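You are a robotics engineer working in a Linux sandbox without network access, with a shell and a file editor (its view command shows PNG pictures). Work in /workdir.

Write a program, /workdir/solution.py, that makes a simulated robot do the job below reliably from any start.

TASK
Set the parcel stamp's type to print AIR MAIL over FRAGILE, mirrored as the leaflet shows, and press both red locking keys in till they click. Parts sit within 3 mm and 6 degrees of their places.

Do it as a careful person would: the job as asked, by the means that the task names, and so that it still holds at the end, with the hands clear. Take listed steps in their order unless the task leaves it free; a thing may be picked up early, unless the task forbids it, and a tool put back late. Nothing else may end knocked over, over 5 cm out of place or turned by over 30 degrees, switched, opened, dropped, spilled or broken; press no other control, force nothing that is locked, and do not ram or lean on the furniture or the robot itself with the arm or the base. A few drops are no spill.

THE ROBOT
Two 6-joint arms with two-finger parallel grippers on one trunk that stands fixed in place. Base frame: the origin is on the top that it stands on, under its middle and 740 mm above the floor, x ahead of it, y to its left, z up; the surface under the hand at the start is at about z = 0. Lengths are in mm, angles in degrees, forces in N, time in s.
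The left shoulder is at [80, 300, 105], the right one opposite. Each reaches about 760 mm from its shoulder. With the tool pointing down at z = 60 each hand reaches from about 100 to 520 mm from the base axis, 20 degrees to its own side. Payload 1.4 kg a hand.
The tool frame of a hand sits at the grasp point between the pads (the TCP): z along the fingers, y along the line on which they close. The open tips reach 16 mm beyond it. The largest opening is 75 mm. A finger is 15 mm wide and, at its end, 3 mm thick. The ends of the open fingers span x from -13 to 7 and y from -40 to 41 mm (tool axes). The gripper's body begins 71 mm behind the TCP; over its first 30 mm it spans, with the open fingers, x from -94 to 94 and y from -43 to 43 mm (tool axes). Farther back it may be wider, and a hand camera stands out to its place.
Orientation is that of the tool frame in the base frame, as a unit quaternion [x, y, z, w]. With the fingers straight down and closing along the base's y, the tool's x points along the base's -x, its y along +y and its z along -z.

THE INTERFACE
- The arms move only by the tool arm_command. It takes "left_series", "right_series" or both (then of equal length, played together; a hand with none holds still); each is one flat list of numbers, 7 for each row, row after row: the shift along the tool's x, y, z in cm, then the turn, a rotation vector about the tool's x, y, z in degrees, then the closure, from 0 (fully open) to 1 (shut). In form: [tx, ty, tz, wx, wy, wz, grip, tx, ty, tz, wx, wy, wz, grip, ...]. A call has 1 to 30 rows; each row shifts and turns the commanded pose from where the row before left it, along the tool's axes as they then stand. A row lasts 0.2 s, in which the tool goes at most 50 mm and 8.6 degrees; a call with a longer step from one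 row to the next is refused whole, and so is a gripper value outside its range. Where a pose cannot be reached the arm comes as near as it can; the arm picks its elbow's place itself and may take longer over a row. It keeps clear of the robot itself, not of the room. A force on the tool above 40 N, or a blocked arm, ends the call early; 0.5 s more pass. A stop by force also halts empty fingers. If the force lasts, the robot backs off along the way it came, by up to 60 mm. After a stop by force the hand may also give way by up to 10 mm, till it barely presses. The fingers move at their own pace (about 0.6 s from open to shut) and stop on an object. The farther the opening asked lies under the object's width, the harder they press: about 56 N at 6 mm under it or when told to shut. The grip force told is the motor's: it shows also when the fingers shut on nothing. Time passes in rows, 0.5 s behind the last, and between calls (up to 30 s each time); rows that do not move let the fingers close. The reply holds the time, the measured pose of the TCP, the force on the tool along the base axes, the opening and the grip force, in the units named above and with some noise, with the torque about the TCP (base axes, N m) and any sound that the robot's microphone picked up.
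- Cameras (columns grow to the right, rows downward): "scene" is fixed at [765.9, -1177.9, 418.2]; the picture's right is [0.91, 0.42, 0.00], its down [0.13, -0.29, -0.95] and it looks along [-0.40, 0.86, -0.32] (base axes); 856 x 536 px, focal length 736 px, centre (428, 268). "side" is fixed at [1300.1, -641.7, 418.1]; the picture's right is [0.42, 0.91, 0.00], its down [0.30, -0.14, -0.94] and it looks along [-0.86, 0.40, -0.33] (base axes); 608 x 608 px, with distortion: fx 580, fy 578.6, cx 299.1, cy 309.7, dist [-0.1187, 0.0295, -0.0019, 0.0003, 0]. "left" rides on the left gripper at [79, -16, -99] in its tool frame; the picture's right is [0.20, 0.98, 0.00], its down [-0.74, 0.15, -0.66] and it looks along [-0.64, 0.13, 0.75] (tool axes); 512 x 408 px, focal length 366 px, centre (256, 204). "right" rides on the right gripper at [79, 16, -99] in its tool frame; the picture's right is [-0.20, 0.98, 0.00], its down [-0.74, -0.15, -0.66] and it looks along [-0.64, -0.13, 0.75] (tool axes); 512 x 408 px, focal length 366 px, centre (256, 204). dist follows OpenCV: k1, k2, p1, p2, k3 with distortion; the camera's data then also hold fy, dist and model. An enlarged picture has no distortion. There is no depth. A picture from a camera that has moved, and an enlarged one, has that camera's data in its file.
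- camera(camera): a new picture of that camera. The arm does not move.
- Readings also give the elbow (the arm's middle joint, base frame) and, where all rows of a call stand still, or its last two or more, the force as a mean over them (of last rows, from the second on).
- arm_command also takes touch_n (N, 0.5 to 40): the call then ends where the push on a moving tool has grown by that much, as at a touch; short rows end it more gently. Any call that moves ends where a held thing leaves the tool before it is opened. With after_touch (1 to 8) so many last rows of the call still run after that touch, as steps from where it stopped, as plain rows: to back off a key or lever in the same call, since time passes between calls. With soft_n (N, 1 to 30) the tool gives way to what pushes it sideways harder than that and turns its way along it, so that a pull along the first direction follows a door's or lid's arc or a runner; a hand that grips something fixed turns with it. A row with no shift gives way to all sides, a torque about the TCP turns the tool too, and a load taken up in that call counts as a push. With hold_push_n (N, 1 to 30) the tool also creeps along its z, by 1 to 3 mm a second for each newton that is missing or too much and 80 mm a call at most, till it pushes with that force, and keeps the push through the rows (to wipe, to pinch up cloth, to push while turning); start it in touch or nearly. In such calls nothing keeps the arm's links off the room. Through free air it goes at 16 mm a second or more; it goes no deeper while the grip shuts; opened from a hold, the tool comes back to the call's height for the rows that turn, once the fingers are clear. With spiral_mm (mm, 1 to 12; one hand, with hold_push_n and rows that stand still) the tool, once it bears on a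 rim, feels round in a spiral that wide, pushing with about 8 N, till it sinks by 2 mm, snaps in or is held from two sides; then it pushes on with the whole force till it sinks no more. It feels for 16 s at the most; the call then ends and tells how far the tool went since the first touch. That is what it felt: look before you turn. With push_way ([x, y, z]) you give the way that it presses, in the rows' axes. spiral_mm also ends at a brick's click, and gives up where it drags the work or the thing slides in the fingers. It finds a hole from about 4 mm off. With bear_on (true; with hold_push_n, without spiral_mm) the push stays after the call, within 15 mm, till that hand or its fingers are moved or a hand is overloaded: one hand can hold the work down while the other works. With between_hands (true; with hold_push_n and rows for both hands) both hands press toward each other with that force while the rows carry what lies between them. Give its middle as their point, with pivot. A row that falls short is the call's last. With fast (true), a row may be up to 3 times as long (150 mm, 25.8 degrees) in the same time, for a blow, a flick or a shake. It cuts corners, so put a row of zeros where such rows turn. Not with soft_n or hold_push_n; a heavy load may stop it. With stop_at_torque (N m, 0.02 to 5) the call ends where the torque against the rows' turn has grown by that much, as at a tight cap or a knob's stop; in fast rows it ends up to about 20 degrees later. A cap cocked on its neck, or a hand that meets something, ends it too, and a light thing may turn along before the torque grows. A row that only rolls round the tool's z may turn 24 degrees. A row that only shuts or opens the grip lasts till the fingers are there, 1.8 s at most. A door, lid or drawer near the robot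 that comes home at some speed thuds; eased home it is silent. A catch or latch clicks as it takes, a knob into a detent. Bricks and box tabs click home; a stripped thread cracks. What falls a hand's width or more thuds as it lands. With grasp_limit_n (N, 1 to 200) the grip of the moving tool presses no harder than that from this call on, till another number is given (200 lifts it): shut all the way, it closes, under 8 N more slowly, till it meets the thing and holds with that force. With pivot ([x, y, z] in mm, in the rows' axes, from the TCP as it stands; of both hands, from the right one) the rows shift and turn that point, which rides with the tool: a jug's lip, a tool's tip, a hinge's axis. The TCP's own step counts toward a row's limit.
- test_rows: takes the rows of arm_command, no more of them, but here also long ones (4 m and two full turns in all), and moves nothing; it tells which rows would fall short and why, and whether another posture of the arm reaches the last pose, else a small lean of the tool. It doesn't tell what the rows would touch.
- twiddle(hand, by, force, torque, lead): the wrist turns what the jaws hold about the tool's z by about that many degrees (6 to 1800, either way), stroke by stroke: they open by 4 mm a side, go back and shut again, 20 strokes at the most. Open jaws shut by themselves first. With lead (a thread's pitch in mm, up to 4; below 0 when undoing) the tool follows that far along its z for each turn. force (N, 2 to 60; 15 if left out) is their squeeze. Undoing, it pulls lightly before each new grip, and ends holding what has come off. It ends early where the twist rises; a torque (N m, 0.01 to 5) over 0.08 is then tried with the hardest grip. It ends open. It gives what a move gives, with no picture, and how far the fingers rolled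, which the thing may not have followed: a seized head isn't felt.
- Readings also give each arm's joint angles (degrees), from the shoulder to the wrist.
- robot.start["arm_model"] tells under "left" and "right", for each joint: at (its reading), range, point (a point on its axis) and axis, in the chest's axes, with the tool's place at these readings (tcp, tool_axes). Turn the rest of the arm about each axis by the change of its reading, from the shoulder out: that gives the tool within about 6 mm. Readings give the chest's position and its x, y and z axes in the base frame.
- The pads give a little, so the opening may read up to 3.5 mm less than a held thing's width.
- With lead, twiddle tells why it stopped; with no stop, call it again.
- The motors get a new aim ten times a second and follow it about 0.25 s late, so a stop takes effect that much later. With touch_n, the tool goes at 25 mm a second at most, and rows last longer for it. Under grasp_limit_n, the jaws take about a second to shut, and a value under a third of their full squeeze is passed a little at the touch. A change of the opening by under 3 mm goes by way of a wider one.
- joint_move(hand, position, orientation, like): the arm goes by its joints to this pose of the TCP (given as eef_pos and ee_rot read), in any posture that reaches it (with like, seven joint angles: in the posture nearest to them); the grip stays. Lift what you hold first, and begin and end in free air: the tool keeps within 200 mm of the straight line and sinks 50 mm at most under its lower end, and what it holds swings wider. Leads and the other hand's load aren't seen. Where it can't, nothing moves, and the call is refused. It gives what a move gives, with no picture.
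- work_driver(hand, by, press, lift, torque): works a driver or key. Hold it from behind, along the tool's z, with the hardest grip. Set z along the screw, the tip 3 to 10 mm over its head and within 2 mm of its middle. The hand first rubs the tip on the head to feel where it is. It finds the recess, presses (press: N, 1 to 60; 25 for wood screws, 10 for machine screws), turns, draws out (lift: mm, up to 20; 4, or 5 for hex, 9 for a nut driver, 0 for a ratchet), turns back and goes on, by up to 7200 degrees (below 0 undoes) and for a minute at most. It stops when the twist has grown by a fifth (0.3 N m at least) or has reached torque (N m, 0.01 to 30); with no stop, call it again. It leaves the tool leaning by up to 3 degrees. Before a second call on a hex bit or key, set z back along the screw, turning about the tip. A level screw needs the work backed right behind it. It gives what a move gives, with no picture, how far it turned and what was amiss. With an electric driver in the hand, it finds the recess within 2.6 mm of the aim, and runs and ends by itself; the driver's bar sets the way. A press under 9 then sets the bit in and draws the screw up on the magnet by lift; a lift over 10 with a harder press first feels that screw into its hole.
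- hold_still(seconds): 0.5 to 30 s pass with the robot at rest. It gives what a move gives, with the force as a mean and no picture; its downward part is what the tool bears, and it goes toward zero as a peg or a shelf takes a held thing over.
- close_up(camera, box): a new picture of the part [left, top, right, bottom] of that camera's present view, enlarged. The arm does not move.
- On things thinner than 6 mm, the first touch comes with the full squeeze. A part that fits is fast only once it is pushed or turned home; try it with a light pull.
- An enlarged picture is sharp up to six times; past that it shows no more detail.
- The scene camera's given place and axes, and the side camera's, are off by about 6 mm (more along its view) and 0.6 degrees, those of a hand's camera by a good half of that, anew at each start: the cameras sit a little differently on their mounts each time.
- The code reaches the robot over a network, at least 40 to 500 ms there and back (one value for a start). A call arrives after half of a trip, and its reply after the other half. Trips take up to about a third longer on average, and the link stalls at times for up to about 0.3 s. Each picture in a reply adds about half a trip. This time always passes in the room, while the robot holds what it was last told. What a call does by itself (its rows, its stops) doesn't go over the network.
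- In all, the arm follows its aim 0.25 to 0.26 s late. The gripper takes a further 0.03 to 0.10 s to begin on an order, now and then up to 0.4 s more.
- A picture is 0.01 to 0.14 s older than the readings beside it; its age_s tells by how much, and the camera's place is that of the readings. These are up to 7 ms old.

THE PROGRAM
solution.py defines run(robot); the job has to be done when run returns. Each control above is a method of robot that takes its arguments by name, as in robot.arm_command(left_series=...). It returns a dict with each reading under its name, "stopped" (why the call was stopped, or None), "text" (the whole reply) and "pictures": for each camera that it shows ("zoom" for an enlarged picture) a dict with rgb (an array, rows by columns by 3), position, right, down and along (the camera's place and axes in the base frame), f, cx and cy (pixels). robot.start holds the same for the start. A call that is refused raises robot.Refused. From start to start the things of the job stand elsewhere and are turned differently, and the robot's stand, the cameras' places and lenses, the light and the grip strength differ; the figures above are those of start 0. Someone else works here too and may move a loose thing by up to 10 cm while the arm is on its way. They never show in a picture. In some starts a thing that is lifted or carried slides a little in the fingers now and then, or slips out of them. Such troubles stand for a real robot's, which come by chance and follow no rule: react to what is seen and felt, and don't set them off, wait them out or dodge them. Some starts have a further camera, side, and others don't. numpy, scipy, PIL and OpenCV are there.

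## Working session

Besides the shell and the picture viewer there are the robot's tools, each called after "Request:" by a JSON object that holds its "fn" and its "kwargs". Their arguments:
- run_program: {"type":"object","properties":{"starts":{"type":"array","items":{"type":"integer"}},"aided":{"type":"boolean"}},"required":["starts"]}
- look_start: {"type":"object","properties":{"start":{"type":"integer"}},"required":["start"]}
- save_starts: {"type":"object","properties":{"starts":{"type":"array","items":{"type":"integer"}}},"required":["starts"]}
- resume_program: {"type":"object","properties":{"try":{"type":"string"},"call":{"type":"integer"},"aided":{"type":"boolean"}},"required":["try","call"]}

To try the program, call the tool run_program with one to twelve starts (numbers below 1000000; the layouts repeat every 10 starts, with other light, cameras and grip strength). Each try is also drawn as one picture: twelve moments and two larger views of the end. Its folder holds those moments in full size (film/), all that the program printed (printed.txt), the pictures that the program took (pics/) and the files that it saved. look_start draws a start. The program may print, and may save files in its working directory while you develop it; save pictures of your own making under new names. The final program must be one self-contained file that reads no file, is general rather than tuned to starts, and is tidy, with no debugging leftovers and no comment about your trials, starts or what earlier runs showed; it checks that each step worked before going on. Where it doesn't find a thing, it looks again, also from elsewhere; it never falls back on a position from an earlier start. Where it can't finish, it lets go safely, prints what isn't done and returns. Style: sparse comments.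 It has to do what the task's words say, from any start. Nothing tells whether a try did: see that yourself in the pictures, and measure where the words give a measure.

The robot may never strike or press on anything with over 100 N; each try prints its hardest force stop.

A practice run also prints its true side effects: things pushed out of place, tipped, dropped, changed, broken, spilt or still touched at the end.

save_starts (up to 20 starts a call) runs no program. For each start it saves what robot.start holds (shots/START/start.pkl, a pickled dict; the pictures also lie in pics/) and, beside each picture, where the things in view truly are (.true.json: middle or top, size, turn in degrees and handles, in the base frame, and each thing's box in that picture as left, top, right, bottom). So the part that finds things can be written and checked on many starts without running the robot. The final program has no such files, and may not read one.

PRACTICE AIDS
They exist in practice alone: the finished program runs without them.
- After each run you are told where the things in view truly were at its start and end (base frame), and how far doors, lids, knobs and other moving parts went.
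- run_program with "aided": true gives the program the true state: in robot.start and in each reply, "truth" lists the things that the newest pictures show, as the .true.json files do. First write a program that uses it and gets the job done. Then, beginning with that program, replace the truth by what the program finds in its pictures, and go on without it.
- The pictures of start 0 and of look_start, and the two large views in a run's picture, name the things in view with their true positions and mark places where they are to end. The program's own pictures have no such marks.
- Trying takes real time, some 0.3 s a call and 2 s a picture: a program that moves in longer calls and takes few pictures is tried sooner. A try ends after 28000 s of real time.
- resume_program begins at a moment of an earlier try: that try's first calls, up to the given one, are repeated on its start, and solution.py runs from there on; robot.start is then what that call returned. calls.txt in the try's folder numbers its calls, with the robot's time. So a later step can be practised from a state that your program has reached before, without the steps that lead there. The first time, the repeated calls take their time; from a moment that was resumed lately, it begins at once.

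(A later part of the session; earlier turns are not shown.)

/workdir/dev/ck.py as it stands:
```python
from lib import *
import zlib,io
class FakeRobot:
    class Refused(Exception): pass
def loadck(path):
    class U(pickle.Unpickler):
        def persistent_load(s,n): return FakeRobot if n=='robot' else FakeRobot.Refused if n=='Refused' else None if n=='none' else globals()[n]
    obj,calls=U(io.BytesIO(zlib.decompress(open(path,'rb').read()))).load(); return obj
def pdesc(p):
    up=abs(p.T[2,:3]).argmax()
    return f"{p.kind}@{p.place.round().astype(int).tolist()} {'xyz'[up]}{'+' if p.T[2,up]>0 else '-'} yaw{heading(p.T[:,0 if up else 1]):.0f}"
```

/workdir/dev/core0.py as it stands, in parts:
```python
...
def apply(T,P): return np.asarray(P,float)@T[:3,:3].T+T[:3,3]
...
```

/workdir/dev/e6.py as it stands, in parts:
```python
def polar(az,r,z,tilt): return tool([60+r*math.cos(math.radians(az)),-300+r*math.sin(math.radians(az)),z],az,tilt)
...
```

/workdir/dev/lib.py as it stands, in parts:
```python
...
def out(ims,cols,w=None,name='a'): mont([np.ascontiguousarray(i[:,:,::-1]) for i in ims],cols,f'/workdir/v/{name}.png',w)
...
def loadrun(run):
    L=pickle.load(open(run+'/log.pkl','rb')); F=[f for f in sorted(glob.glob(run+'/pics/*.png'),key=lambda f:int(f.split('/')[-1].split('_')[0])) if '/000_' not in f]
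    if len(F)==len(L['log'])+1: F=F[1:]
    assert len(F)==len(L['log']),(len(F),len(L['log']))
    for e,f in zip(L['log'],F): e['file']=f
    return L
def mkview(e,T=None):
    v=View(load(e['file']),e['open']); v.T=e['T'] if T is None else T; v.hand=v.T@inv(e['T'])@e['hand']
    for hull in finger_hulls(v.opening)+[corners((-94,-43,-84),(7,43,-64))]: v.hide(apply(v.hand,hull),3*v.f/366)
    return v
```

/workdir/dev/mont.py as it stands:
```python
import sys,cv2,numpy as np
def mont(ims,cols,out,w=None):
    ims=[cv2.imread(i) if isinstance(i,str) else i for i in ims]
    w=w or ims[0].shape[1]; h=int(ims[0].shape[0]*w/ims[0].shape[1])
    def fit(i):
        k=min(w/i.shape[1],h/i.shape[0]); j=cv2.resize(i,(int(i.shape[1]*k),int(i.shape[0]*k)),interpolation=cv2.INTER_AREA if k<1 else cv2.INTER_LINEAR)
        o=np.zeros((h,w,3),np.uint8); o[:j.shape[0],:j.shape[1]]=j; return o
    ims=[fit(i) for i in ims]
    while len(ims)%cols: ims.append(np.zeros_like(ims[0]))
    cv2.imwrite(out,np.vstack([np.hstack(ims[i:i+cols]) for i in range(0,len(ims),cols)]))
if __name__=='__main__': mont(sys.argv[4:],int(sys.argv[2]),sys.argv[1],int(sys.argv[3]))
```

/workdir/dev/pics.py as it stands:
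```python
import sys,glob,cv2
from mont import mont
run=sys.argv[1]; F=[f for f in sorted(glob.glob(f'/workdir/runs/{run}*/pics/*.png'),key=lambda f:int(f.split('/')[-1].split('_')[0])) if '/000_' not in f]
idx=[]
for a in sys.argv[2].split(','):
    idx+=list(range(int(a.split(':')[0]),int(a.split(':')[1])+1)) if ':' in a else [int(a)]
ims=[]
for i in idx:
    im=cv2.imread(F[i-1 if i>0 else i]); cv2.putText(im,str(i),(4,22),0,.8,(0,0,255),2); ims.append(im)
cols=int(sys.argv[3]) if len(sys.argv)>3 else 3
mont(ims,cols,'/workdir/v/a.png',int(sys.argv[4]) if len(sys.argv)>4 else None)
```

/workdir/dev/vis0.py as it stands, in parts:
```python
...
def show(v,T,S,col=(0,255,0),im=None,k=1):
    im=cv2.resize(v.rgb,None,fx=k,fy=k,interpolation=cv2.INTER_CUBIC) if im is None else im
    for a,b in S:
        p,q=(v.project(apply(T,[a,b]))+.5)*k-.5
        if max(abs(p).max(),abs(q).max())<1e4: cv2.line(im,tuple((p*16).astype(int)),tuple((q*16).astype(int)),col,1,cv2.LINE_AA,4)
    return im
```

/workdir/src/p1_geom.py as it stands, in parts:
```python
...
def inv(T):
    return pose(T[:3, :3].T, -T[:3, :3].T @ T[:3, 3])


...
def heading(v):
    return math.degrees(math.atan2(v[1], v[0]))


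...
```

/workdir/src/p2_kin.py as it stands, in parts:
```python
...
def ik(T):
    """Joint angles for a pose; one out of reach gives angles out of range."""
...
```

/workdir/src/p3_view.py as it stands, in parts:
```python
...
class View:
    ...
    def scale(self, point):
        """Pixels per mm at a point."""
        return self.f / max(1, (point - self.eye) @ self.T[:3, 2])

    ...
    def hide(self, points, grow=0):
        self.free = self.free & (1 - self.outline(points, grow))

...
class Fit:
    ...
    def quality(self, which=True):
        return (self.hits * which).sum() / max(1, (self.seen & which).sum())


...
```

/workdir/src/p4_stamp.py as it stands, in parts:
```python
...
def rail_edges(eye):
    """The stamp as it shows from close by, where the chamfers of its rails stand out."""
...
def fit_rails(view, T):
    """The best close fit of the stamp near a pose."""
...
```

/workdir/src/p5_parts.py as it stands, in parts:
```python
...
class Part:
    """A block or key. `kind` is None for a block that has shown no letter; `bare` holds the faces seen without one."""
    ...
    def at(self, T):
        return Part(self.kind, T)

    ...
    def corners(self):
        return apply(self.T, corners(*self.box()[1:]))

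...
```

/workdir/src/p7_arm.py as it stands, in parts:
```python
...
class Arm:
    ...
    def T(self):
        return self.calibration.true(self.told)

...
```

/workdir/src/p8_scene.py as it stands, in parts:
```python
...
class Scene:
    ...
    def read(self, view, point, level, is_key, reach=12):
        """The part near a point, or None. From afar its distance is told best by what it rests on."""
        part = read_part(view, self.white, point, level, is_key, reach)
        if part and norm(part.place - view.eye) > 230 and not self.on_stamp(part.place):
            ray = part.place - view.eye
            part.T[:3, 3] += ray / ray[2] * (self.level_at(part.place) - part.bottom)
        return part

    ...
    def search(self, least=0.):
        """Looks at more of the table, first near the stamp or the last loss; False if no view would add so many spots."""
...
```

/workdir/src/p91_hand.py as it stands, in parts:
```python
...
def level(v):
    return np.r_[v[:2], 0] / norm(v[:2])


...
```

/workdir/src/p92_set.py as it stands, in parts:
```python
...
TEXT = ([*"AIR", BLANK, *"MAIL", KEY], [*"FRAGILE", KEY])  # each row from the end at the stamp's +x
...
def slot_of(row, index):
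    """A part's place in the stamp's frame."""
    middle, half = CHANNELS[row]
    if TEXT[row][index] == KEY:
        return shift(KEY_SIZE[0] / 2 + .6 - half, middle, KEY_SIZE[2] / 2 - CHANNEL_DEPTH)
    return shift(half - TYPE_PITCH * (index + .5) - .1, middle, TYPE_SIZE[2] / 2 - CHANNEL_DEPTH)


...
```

```bash
cd /workdir; grep -v "refused\|reread\|plan \|check_hold\|slide" runs/027_start9/printed.txt | cut -c1-135 | sed -n '1,150p' | awk 'NR==1{print; next} {print}' | cut -c1-130
```

```text
[65 c159 31s] survey A@[150, -16, 11] z+ yaw119 I@[280, -25, 11] z+ yaw76 None@[143, 146, 11] z+ yaw87 F@[273, 239, 11] z+ yaw101 
[65 c159 31s] find A A@[165, -102, 11] z+ yaw-78
[70 c177 33s] measure True 0.72 [ 263.4 -197.5   77. ] -88.99 cam+1
[70 c181 33s] press [59.4 20. ] h 0.95 [58.8 20.1] F 4.2
[71 c189 34s] measure True 0.74 [ 264.6 -197.2   76.6] -89.3 cam+1
[71 c189 34s] standing A -0.25 [-0.3 -0.4  0.3] q 0.58
[71 c189 34s] find I I@[159, -187, 11] z+ yaw170
[72 c195 35s] lose I@[159, -187, 11] z+ yaw170
[73 c196 35s] !! SETBACK the part is not where it was
[73 c197 35s] recover None
[73 c197 35s] find I I@[366, -261, 11] z+ yaw112
[79 c217 37s] measure True 0.72 [ 264.4 -197.9   77. ] -89.0 cam+1
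[79 c222 38s] press [42.9 20. ] h 2.19 [43.6 19.4] F 7.2
[80 c230 38s] measure True 0.73 [ 264.6 -198.6   77. ] -88.97 cam+1
[80 c230 38s] standing I -3.0 [-3.  -0.4  0.2] q 0.77
[80 c230 38s] find R R@[437, -170, 11] z+ yaw118
[86 c251 41s] measure True 0.76 [ 264.6 -199.3   76.3] -88.95 cam-1
[86 c257 41s] press [23.9 20. ] h 2.92 [24.4 19.7] F 9.1
[87 c263 42s] measure True 0.67 [ 264.2 -197.6   77.9] -88.84 cam-1
[87 c263 42s] standing R -1.68 [-1.7 -0.3  0.3] q 0.79
[88 c266 44s] inspect None@[292, -374, 11] z+ yaw74 [(0, 1), (1, 1), (2, 1)]
[89 c269 46s] inspect A@[146, 149, 20] z+ yaw-93 [(0, 1), (1, -1)]
[92 c274 50s] find blank blank@[292, -374, 11] z+ yaw74
[97 c294 53s] measure True 0.77 [ 265.7 -198.    77.1] -89.17 cam+1
[97 c300 53s] press [ 8.9 20. ] h 2.58 [10.  20.1] F 7.2
[98 c308 54s] measure True 0.78 [ 265.3 -197.9   76.9] -89.2 cam+1
[98 c308 54s] standing blank -1.93 [-1.9 -0.6  0.2] q 0.81
[98 c308 54s] find M M@[447, -274, 11] z+ yaw178
[103 c327 56s] measure True 0.73 [ 265.6 -197.1   77.3] -88.96 cam+1
[103 c333 56s] press [-7.6 20. ] h 3.27 [-7.7 20.2] F 6.3
[104 c341 57s] measure True 0.76 [ 265.9 -198.1   77.1] -89.17 cam+1
[104 c341 57s] standing M -2.82 [-2.8 -0.5 -0. ] q 0.7
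[104 c341 57s] find A A@[150, -16, 11] z+ yaw119
[109 c359 59s] measure True 0.61 [ 265.9 -198.3   77.5] -88.92 cam-1
[109 c365 60s] press [-24.7  20. ] h 0.9 [-24.   19.5] F 4.8
[110 c373 60s] measure True 0.7 [ 264.9 -198.1   76.8] -88.9 cam-1
[110 c373 61s] standing A -1.92 [-1.9 -0.2  0.2] q 0.69
[110 c373 61s] find I I@[127, -105, 11] z+ yaw171
[115 c391 63s] measure True 0.77 [ 266.7 -197.9   77.5] -89.2 cam+1
[115 c397 63s] press [-40.  20.] h 3.95 [-39.7  18.9] F 9.5
[116 c405 64s] measure True 0.7 [ 266.7 -198.8   77.4] -89.24 cam+1
[116 c405 64s] standing I 0.51 [ 0.5 -0.4  0.1] q 0.76
[116 c405 64s] find L L@[367, -300, 12] z+ yaw124
[121 c422 66s] measure True 0.75 [ 267.  -197.8   77.5] -89.17 cam+1
[121 c428 66s] press [-54.4  20. ] h 6.48 [-53.4  20.2] F 14.1
[121 c434 66s] press [-54.4  18.2] h 6.71 [-54.8  18.2] F 16.2
[121 c439 66s] press [-54.4  21.8] h 6.32 [-53.   20.4] F 15.4
[121 c445 66s] press [-54.4  16.5] h 6.59 [-54.1  17.6] F 18.4
[121 c451 66s] press [-54.4  23.5] h 6.9 [-52.3  20.6] F 20.7
[121 c451 66s] !! SETBACK the part does not go into the channel
[123 c461 70s] review_stamp [ 267.  -197.8   77.5] []
[123 c461 70s] recover None
[123 c461 70s] find L L@[400, -387, 11] z+ yaw99
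[128 c480 71s] measure True 0.76 [ 267.  -197.6   77.7] -89.22 cam+1
[128 c486 71s] press [-54.4  20. ] h 3.39 [-54.1  19.6] F 6.9
[129 c492 72s] measure True 0.8 [ 267.6 -199.5   77.3] -89.34 cam+1
[129 c492 72s] standing L -0.03 [-0.  -0.5 -0. ] q 0.99
[130 c495 73s] measure True 0.74 [ 267.1 -198.6   77.6] -89.27 cam+1
[130 c495 73s] standing L -2.82 [-2.8 -0.7 -0.1] q 0.74
[130 c495 73s] find key key@[170, -233, 10] z+ yaw98
[133 c505 74s] !! SETBACK the part is not between the fingers
[133 c506 74s] recover None
[133 c506 74s] find key key@[293, -552, 19] z+ yaw154
[138 c525 76s] measure True 0.7 [ 267.8 -198.    79.1] -88.81 cam+1
[138 c531 76s] press [-64.4  20. ] h 0.56 [-63.9  19.9] F 1.9
[139 c539 77s] measure True 0.71 [ 266.4 -199.    79.6] -88.78 cam+1
[139 c539 77s] standing key -0.18 [-0.2 -0.5  0. ] q 0.62
[140 c543 78s] measure True 0.72 [ 267.9 -198.8   79. ] -88.92 cam+1
[140 c549 78s] TEXT heard: snap
[140 c550 78s] lock True (0, -0.5)
[140 c550 78s] find F F@[273, 239, 11] z+ yaw101
[143 c560 84s] !! SETBACK the part does not lie as it seemed
[143 c561 84s] recover None
[143 c561 84s] find F F@[276, 239, 19] z+ yaw89
[148 c582 90s] find F F@[357, -61, 11] z+ yaw116
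[153 c602 92s] measure True 0.64 [ 264.5 -197.3   77.6] -89.1 cam-1
[153 c606 92s] press [ 51. -20.] h -0.34 [ 51.5 -19.8] F 3.6
[154 c613 93s] measure True 0.84 [ 264.3 -198.1   77.3] -89.3 cam-1
[154 c613 93s] standing F -2.67 [-2.7  0.6 -0.2] q 0.81
[154 c613 93s] find R R@[433, -438, 11] z+ yaw-162
[159 c630 94s] measure True 0.6 [ 265.2 -198.3   80.1] -89.42 cam+1
[159 c634 95s] press [ 32.3 -20. ] h -0.58 [ 31.4 -20. ] F 1.4
[160 c642 95s] measure True 0.71 [ 265.4 -198.4   77.7] -89.57 cam+1
[160 c642 95s] standing R 3.57 [ 3.6  0.  -0.3] q 0.79
[160 c642 95s] find A A@[146, 149, 20] z+ yaw-93
[165 c663 99s] find A A@[121, 63, 11] z+ yaw-93
[170 c683 101s] measure True 0.76 [ 265.4 -197.5   77.6] -89.06 cam+1
[170 c688 101s] press [ 18.7 -20. ] h 2.73 [ 17.5 -19.6] F 3.4
[171 c693 101s] measure True 0.6 [ 265.6 -199.8   81.1] -89.41 cam+1
[171 c693 101s] standing A 0.9 [ 0.9  0.1 -0. ] q 0.58
[171 c693 101s] find G G@[422, -212, 13] z+ yaw54
[176 c714 108s] find G G@[408, -418, 11] z+ yaw55
[181 c733 109s] measure True 0.95 [ 265.7 -201.7   80.2] -89.14 cam+1
[181 c737 110s] STOP stopped in row 4 (right hand): the force on the tool passed its limit at 46 N (the readings are from after th
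[181 c737 110s] press [  2.4 -20. ] h 16.23 [  2.6 -21.9] F 13.6
[181 c740 110s] STOP stopped in row 6 (right hand): the force on the tool passed its limit at 40 N (the readings are from after th
[181 c740 110s] press [  2.4 -21.8] h 14.33 [  0.9 -22.1] F 12.4
[181 c745 110s] STOP stopped in row 6 (right hand): the force on the tool passed its limit at 42 N (the readings are from after th
[181 c745 110s] press [  2.4 -18.2] h 13.79 [  2.5 -18.7] F 4.1
[181 c748 110s] STOP stopped in row 7 (right hand): the force on the tool passed its limit at 42 N (the readings are from after th
[181 c748 110s] press [  2.4 -23.5] h 14.26 [  2.4 -23.9] F 3.7
[181 c754 110s] press [  2.4 -16.5] h 11.93 [  2.5 -18. ] F 35.6
[182 c762 110s] measure True 0.63 [ 266.  -203.3   80.8] -89.15 cam+1
[182 c762 110s] standing G 3.2 [ 3.2  0.4 -0.1] q 0.67
[182 c762 110s] find I I@[280, -25, 11] z+ yaw76
[187 c781 112s] measure True 0.89 [ 265.9 -201.7   81.2] -89.0 cam+1
[187 c784 112s] STOP stopped in row 4 (right hand): the force on the tool passed its limit at 46 N (the readings are from after th
[187 c784 112s] press [-13.8 -20. ] h 19.51 [-10.1 -22.9] F 16.2
[187 c788 112s] STOP stopped in row 4 (right hand): the force on the tool passed its limit at 50 N (the readings are from after th
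[187 c788 112s] press [-13.8 -21.8] h 19.02 [-11.1 -23.2] F 16.6
[187 c791 112s] STOP stopped in row 4 (right hand): the force on the tool passed its limit at 46 N (the readings are from after th
[187 c791 112s] press [-13.8 -18.2] h 19.15 [-10.5 -23. ] F 16.6
[187 c796 112s] STOP stopped in row 4 (right hand): the force on the tool passed its limit at 49 N (the readings are from after th
[187 c796 112s] press [-13.8 -23.5] h 18.95 [-11.5 -23.1] F 16.7
[187 c799 112s] STOP stopped in row 4 (right hand): the force on the tool passed its limit at 46 N (the readings are from after th
[187 c799 112s] press [-13.8 -16.5] h 19.37 [-11.5 -22.7] F 17.4
[187 c799 112s] !! SETBACK the part does not go into the channel
[189 c809 116s] review_stamp [ 265.9 -201.7   81.2] []
[189 c809 116s] recover None
[189 c809 116s] find I I@[141, -12, 11] z+ yaw-104
[194 c828 118s] measure True 0.92 [ 265.5 -201.8   80.4] -88.98 cam+1
[194 c834 119s] STOP stopped in row 4 (right hand): the force on the tool passed its limit at 43 N (the readings are from after th
[194 c834 119s] press [-13.8 -20. ] h 16.45 [-19.  -18.2] F 14.5
[194 c837 119s] press [-13.8 -21.8] h -1.79 [-18.3 -19.6] F 7.7
[195 c845 120s] measure True 0.82 [ 265.3 -202.4   81.1] -89.06 cam+1
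[195 c845 120s] standing I -6.32 [-6.3 -0.3 -0.1] q 0.63
[195 c845 120s] find L L@[407, -297, 11] z+ yaw123
[200 c864 122s] measure True 0.95 [ 266.7 -202.4   78.3] -89.34 cam+1
[200 c869 122s] press [-36.1 -20. ] h 2.97 [-38.  -18.3] F 9.5
[201 c877 122s] measure True 0.71 [ 265.8 -202.1   81.9] -89.21 cam+1
[201 c877 123s] standing L 1.27 [ 1.3 -0.6  0. ] q 0.81
[201 c877 123s] find E E@[353, -152, 11] z+ yaw-1
[202 c881 125s] lose E@[353, -152, 11] z+ yaw-1
[203 c882 125s] !! SETBACK the part is not where it was
[203 c883 125s] recover None
[208 c895 127s] find E E@[357, -154, 11] z+ yaw-1
[209 c900 129s] lose E@[357, -154, 11] z+ yaw-1
[210 c901 129s] !! SETBACK the part is not where it was
[210 c902 129s] recover None
[214 c912 133s] inspect E@[353, -151, 11] z+ yaw-1 [(1, -1)]
[214 c912 133s] find E E@[353, -151, 11] z+ yaw-1
[215 c916 135s] lose E@[353, -151, 11] z+ yaw-1
[216 c917 135s] !! SETBACK the part is not where it was
[216 c918 135s] recover None
[219 c925 138s] find E E@[354, -153, 11] z+ yaw-1
[220 c929 140s] lose E@[354, -153, 11] z+ yaw-1
[221 c930 140s] !! SETBACK the part is not where it was
[221 c931 140s] recover None
[223 c935 141s] find E E@[354, -153, 11] z+ yaw1
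[224 c940 143s] lose E@[354, -153, 11] z+ yaw1
```

View /workdir/runs/027_start9/film.png

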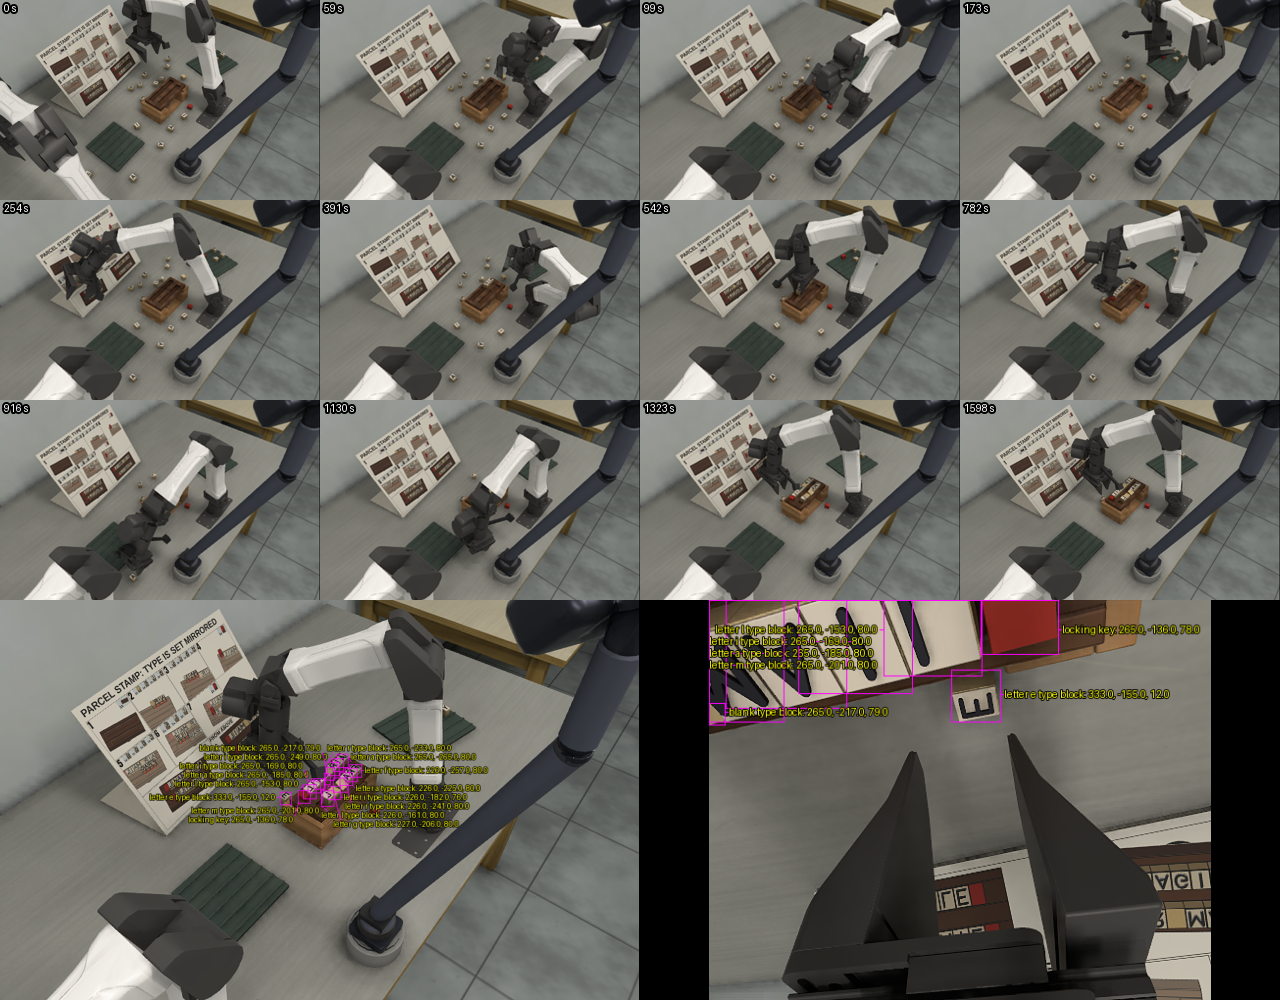

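```bash
cd /workdir; grep -v "refused" runs/027_start9/printed.txt | awk -F'[[ ]' '($2>=117&&$2<=121)||($2>=171&&$2<=187)' | grep -v "STOP\|press" | cut -c1-120; cd dev; python3 pics.py 027_start9 171,176,179,180,181,182,187,194,195,121,202,209 4 330
```

```text
[117 c409 64s] reread True L@[367, -301, 10] z+ yaw124 -0.4
[118 c411 65s] plan L final=True b-0.19 p12>12 o36 e1.9
[119 c414 65s] reread True L@[366, -303, 10] z+ yaw123 -0.4
[120 c418 65s] check_hold 1.76 19.0 [ 2.6  0.7 16.5] [ 0. -0. 89.]
[121 c422 66s] measure True 0.75 [ 267.  -197.8   77.5] -89.17 cam+1
[121 c422 66s] check_hold 1.62 19.0 [ 1.9  0.4 13. ] [-11.   1.  79.]
[121 c451 66s] !! SETBACK the part does not go into the channel
[171 c693 101s] measure True 0.6 [ 265.6 -199.8   81.1] -89.41 cam+1
[171 c693 101s] standing A 0.9 [ 0.9  0.1 -0. ] q 0.58
[171 c693 101s] find G G@[422, -212, 13] z+ yaw54
[171 c694 104s] plan G final=False b0.00 p10>10 o36 e2.0
[172 c698 105s] reread True G@[422, -212, 11] z+ yaw55 0.7
[173 c700 108s] plan G final=False b0.00 p10>10 o36 e2.0
[174 c703 108s] reread True G@[421, -210, 12] z+ yaw55 1.1
[175 c707 108s] check_hold 1.78 18.8 [ 6.2  0.7 17.3] [ 0. -0. 89.]
[176 c711 108s] check_hold 1.77 18.8 [ 6.4  0.7 17. ] [ 0. -0. 88.]
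[176 c714 108s] find G G@[408, -418, 11] z+ yaw55
[176 c715 108s] plan G final=True b-0.19 p12>12 o36 e1.6
[177 c718 108s] reread True G@[405, -421, 11] z+ yaw55 0.3
[178 c720 108s] plan G final=True b-0.19 p12>12 o36 e1.6
[179 c723 109s] reread True G@[405, -421, 12] z+ yaw55 1.0
[180 c728 109s] check_hold 1.75 18.9 [ 3.6  0.6 18. ] [ 1.  0. 88.]
[181 c733 109s] measure True 0.95 [ 265.7 -201.7   80.2] -89.14 cam+1
[181 c733 110s] check_hold 1.47 18.9 [ 3.5  0.3 18.1] [ 0.  0. 88.]
[181 c759 110s] slide 7.43 [  4.  -15.5  12.5]
[182 c762 110s] measure True 0.63 [ 266.  -203.3   80.8] -89.15 cam+1
[182 c762 110s] standing G 3.2 [ 3.2  0.4 -0.1] q 0.67
[182 c762 110s] find I I@[280, -25, 11] z+ yaw76
[182 c763 110s] plan I final=True b-0.19 p12>12 o36 e1.6
[183 c766 111s] reread True I@[280, -24, 12] z+ yaw77 1.3
[184 c768 111s] plan I final=True b-0.19 p12>12 o36 e1.7
[185 c771 111s] reread True I@[279, -25, 13] z+ yaw76 2.0
[186 c777 111s] check_hold 1.67 19.2 [ 3.7  0.5 15.5] [-1. -0. 89.]
[187 c781 112s] measure True 0.89 [ 265.9 -201.7   81.2] -89.0 cam+1
[187 c781 112s] check_hold 1.4 19.2 [ 3.4  0.1 15.7] [ 0. -1. 88.]
[187 c799 112s] !! SETBACK the part does not go into the channel
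```

View /workdir/v/a.png

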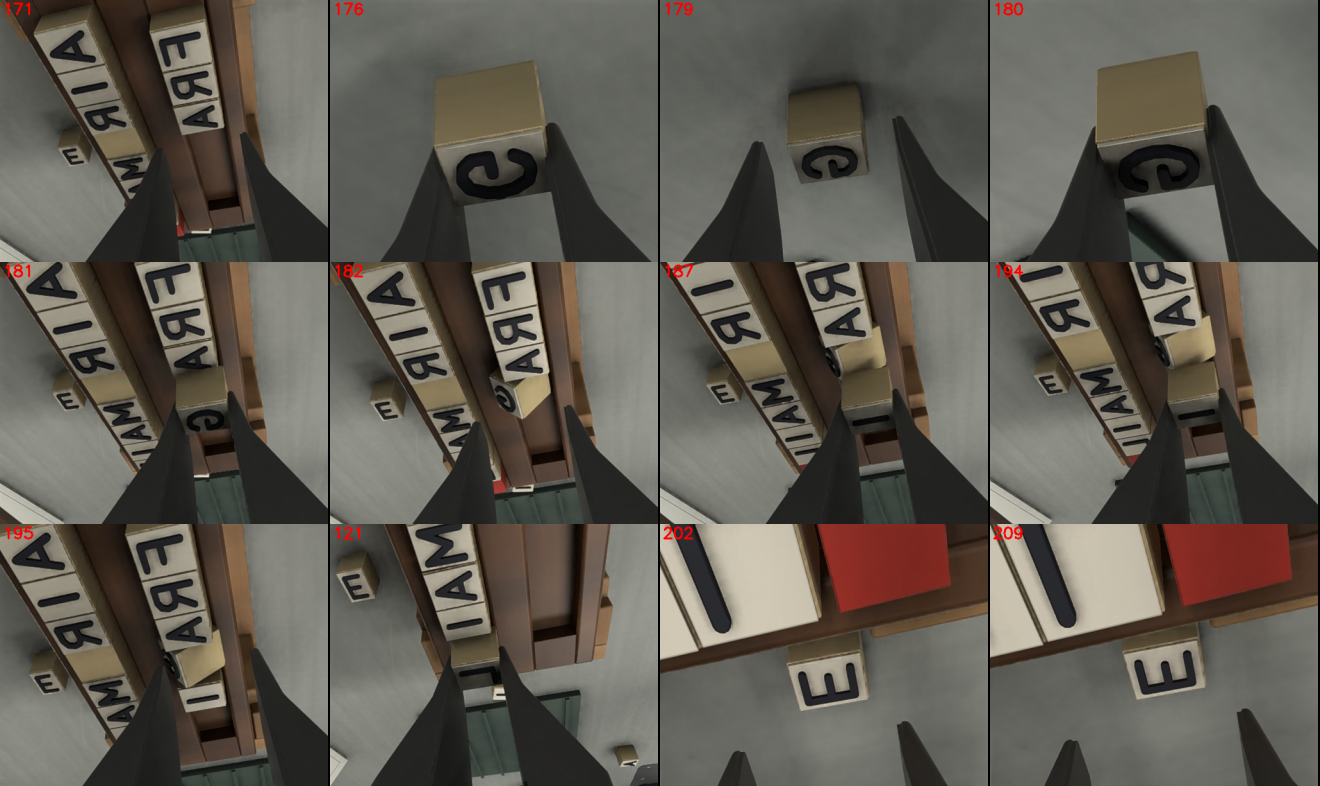

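```bash
cd /workdir/dev; cat > t_meas.py <<'E'
from ck import *
import re
def measures(run):
    L=loadrun('../runs/'+run); j=loadck(sorted(glob.glob(f'../runs/{run}/ck_*.z'))[0]); S=j.scene.stamp
    out_=[]; rows=[[],[]]; held=None; lines=open(f'../runs/{run}/printed.txt').read().splitlines(); kind=None
    for n,l in enumerate(lines):
        m=re.match(r'\[(\d+) .*?\] (\w+) (.*)',l)
        if not m: continue
        i=int(m[1])
        if m[2]=='find': kind=m[3].split()[0]
        if m[2]=='check_hold': held=np.array([float(x) for x in re.search(r'\[([^\]]*)\]',m[3])[1].split()])
        if m[2]=='measure':
            e=L['log'][i-1]; row=int(len(rows[0])==9); isheld=10<e['open']<24
            if e['open']>24 and e['open']<40 and len(rows[row])<len(TEXT[row]): rows[row].append(Part(TEXT[row][len(rows[row])],slot_of(row,len(rows[row]))))
            out_.append((i,e,[list(r) for r in rows],held if isheld else None,l))
    return L,S,out_
if __name__=='__main__':
    print(ik(polar(-35,230,220,10)))
    L,S,M=measures('027_start9'); print(S[:3,3],heading(S[:,0]))
    ims=[]
    for i,e,rows,held,l in M:
        v=mkview(e); b=copy.copy(v)
        for p in rows[0]+rows[1]: b.hide(p.at(S@p.T).corners(),2*v.scale(S[:3,3]))
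        if held is not None: b.hide(apply(v.hand,held+corners((-11,-10,-13),(11,10,13))),4)
        f=fit_rails(b,S); c=np.linalg.inv(f.information+np.diag(1/np.square([2,2,1.5,.2,.2,.6])))[:3,:3]; c=S[:3,:3].T@c@S[:3,:3]
        ac=abs(f.along[:,1])>.5
        print(i,[len(r) for r in rows],'held' if held is not None else '    ','cam%+.0f'%(level(v.hand[:3,0])@S[:3,0]),apply(inv(S),f.T[:3,3]).round(1),np.sqrt(np.diag(c)).round(2),f'q{f.quality():.2f} n{f.hits.sum():.0f} x{f.hits[ac].sum():.0f}/{f.seen[ac].sum()}')
        if i in (128,130,138,171,181,201):
            im=show(v,f.T,rail_edges(apply(inv(f.T),v.eye))); im[b.free==0]//=2; ims.append((255*(im/255)**.7).astype(np.uint8))
    out(ims,3,440)
E
OMP_NUM_THREADS=1 python3 t_meas.py
```

```text
[-35.    -4.69  86.04  88.65  90.     0.  ]
[ 265.39 -196.98   76.  ] -89.35553007555701
70 [0, 0] held cam+1 [ 0.6 -2.   1. ] [0.1  0.05 0.13] q0.73 n240 x26/40
71 [1, 0]      cam+1 [ 1.9 -1.2 -1.1] [0.1  0.04 0.15] q0.57 n256 x23/39
79 [1, 0] held cam+1 [ 0.9 -1.   1. ] [0.08 0.04 0.1 ] q0.71 n292 x18/30
80 [2, 0]      cam+1 [ 1.2 -1.3 -0.8] [0.08 0.04 0.12] q0.61 n312 x25/47
86 [2, 0] held cam-1 [ 0.4 -0.3  1.8] [0.62 0.04 0.13] q0.64 n237 x1/1
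87 [3, 0]      cam-1 [ 1.3 -1.5  1.1] [0.38 0.05 0.17] q0.71 n233 x7/7
97 [3, 0] held cam+1 [0.3 0.3 1.1] [0.43 0.04 0.1 ] q0.76 n290 x16/24
98 [4, 0]      cam+1 [ 1.  -0.1  0.9] [0.32 0.03 0.07] q0.77 n415 x19/25
103 [4, 0] held cam+1 [0.  0.3 1.3] [0.33 0.04 0.09] q0.74 n264 x23/31
104 [5, 0]      cam+1 [1.  0.5 1.1] [0.27 0.04 0.08] q0.78 n356 x27/35
109 [5, 0] held cam-1 [1.4 0.2 1.1] [0.07 0.06 0.17] q0.62 n218 x17/27
110 [6, 0]      cam-1 [0.6 0.1 2.5] [0.12 0.08 0.2 ] q0.65 n222 x5/14
115 [6, 0] held cam+1 [0.8 1.3 1.4] [0.25 0.06 0.11] q0.75 n194 x25/25
116 [7, 0]      cam+1 [1.8 1.3 1.4] [0.18 0.04 0.1 ] q0.74 n256 x39/45
121 [7, 0] held cam+1 [0.7 1.6 1.5] [0.2  0.07 0.13] q0.77 n172 x25/27
128 [7, 0] held cam+1 [0.6 1.6 1.6] [0.2  0.07 0.13] q0.77 n171 x25/27
129 [7, 0] held cam+1 [2.6 2.1 1.3] [0.23 0.06 0.1 ] q0.79 n184 x25/26
130 [8, 0]      cam+1 [1.6 1.7 1.6] [0.19 0.06 0.13] q0.72 n187 x29/37
138 [8, 0] held cam+1 [0.4 1.9 1.9] [0.17 0.1  0.17] q0.78 n142 x24/28
139 [9, 0]      cam+1 [1.4 0.5 2.2] [0.11 0.1  0.2 ] q0.75 n144 x38/40
140 [9, 0]      cam+1 [1.  1.9 1.9] [0.19 0.1  0.17] q0.77 n140 x24/32
153 [9, 0] held cam-1 [-1.9 -0.4  3.9] [0.37 0.06 0.16] q0.71 n135 x2/3
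154 [9, 1]      cam-1 [ 1.1 -1.1  1.3] [0.21 0.06 0.16] q0.82 n167 x14/14
159 [9, 1] held cam+1 [ 0.3 -0.3  1.4] [0.12 0.09 0.18] q0.62 n86 x25/37
160 [9, 2]      cam+1 [ 0.8 -0.   1.5] [0.12 0.04 0.14] q0.67 n170 x40/52
170 [9, 2] held cam+1 [3.4 0.1 3.7] [0.71 0.06 0.29] q0.67 n75 x13/16
171 [9, 3]      cam+1 [0.5 0.2 3.4] [0.69 0.04 0.21] q0.55 n141 x13/28
181 [9, 3] held cam+1 [2.9 0.3 3.2] [0.77 0.04 0.29] q0.77 n79 x10/15
182 [9, 4]      cam+1 [-2.6  0.4  1.9] [0.6  0.05 0.17] q0.63 n128 x9/27
187 [9, 4] held cam+1 [2.6 0.4 3.7] [0.54 0.04 0.25] q0.79 n73 x13/13
194 [9, 4] held cam+1 [ 2.2 -0.   2.4] [0.62 0.04 0.27] q0.79 n70 x7/7
195 [9, 5]      cam+1 [ 2.9 -0.2  3.3] [0.52 0.03 0.21] q0.70 n157 x30/30
200 [9, 5] held cam+1 [ 0.   1.  -2.7] [2.   0.09 1.47] q0.95 n69 x0/0
201 [9, 6]      cam+1 [2.1 0.3 4.1] [0.69 0.06 0.24] q0.67 n64 x16/23
```

View /workdir/v/a.png

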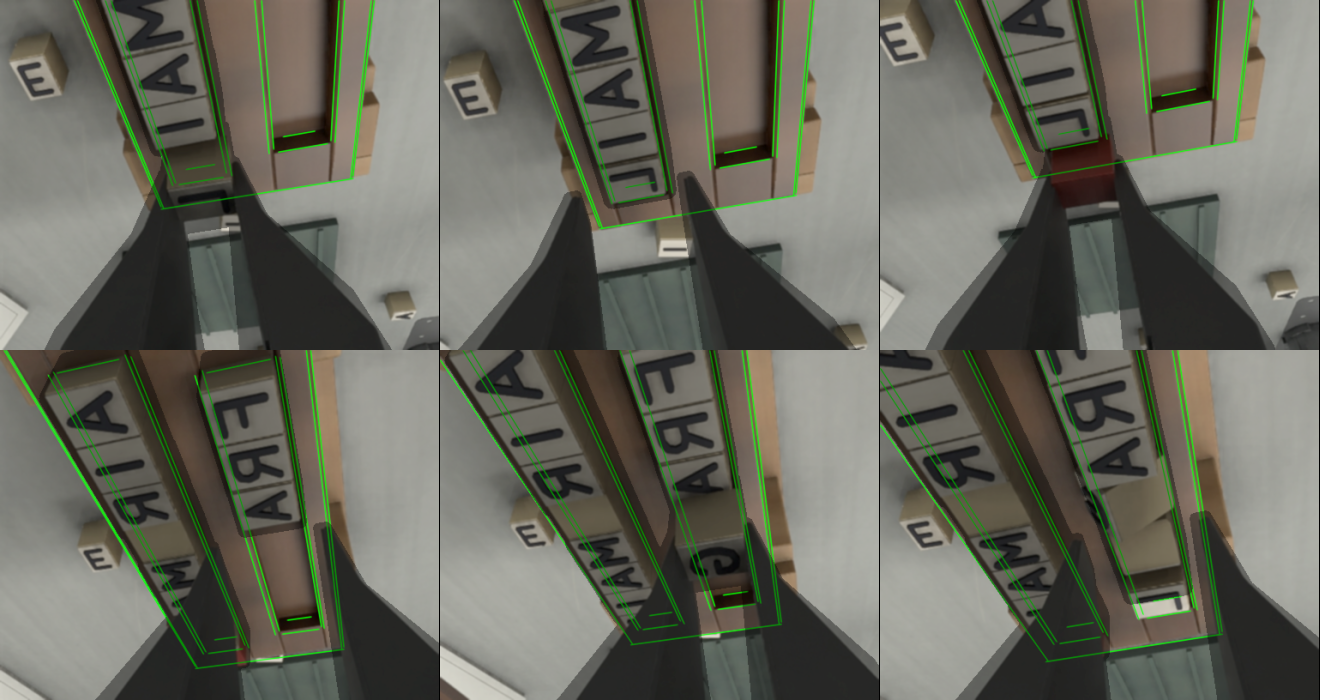

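```bash
cd /workdir; ls; wc src/*.py; ls dev runs | head -100; nproc; free -g
```

```text
dev
pics
runs
shots
solution.py
src
start0
v
   71   199  1618 src/p1_geom.py
   61   425  2636 src/p2_kin.py
  173  1157  8667 src/p3_view.py
  186  1264  9219 src/p4_stamp.py
  278  2012 14429 src/p5_parts.py
   85   628  4182 src/p6_room.py
  134   621  5614 src/p7_arm.py
  380  2325 20096 src/p8_scene.py
  341  1942 15919 src/p91_hand.py
  175  1031  8424 src/p92_set.py
  143   621  5793 src/p93_run.py
 2027 12225 96597 total
dev:
armfit.py
build.py
ck.py
core0.py
dbg.py
e10.py
e11.py
e12.py
e13.py
e14.py
e15.py
e16.py
e17.py
e18.py
e19.py
e2.py
e20.py
e3.py
e4.py
e5.py
e6.py
e7.py
e8.py
e9.py
faces.pkl
fing.py
fing2.py
foot.pkl
kin0.py
layouts.pkl
lib.py
mock.py
mont.py
ov.py
pics.py
set1.pkl
src_bak1
src_bak2
t1.py
t_blk.py
t_cal.py
t_cal2.py
t_cal3.py
t_dims.py
t_drag.py
t_far.py
t_font.py
t_foot.py
t_foot2.py
t_foot3.py
t_hold.py
t_ins.py
t_ins2.py
t_key.py
t_key2.py
t_key3.py
t_key4.py
t_key5.py
t_lay.py
t_m.py
t_meas.py
t_plan.py
t_probe.py
t_reach.py
t_read.py
t_set.py
t_set2.py
t_set3.py
t_shape.py
t_tmp.py
t_z.py
util.py
vis0.py
vis1.py
vis2.py
watch.py

runs:
002_start5
003_start9
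004_start0
005_start0
006_start0
006_start5
007_start0
008_start0
009_start0
010_start10
010_start11
010_start12
010_start13
010_start14
010_start15
010_start16
010_start17
010_start18
010_start19
011_start10
011_start11
2
               total        used        free      shared  buff/cache   available
Mem:               3           0           3           0           0           3
Swap:              0           0           0
```

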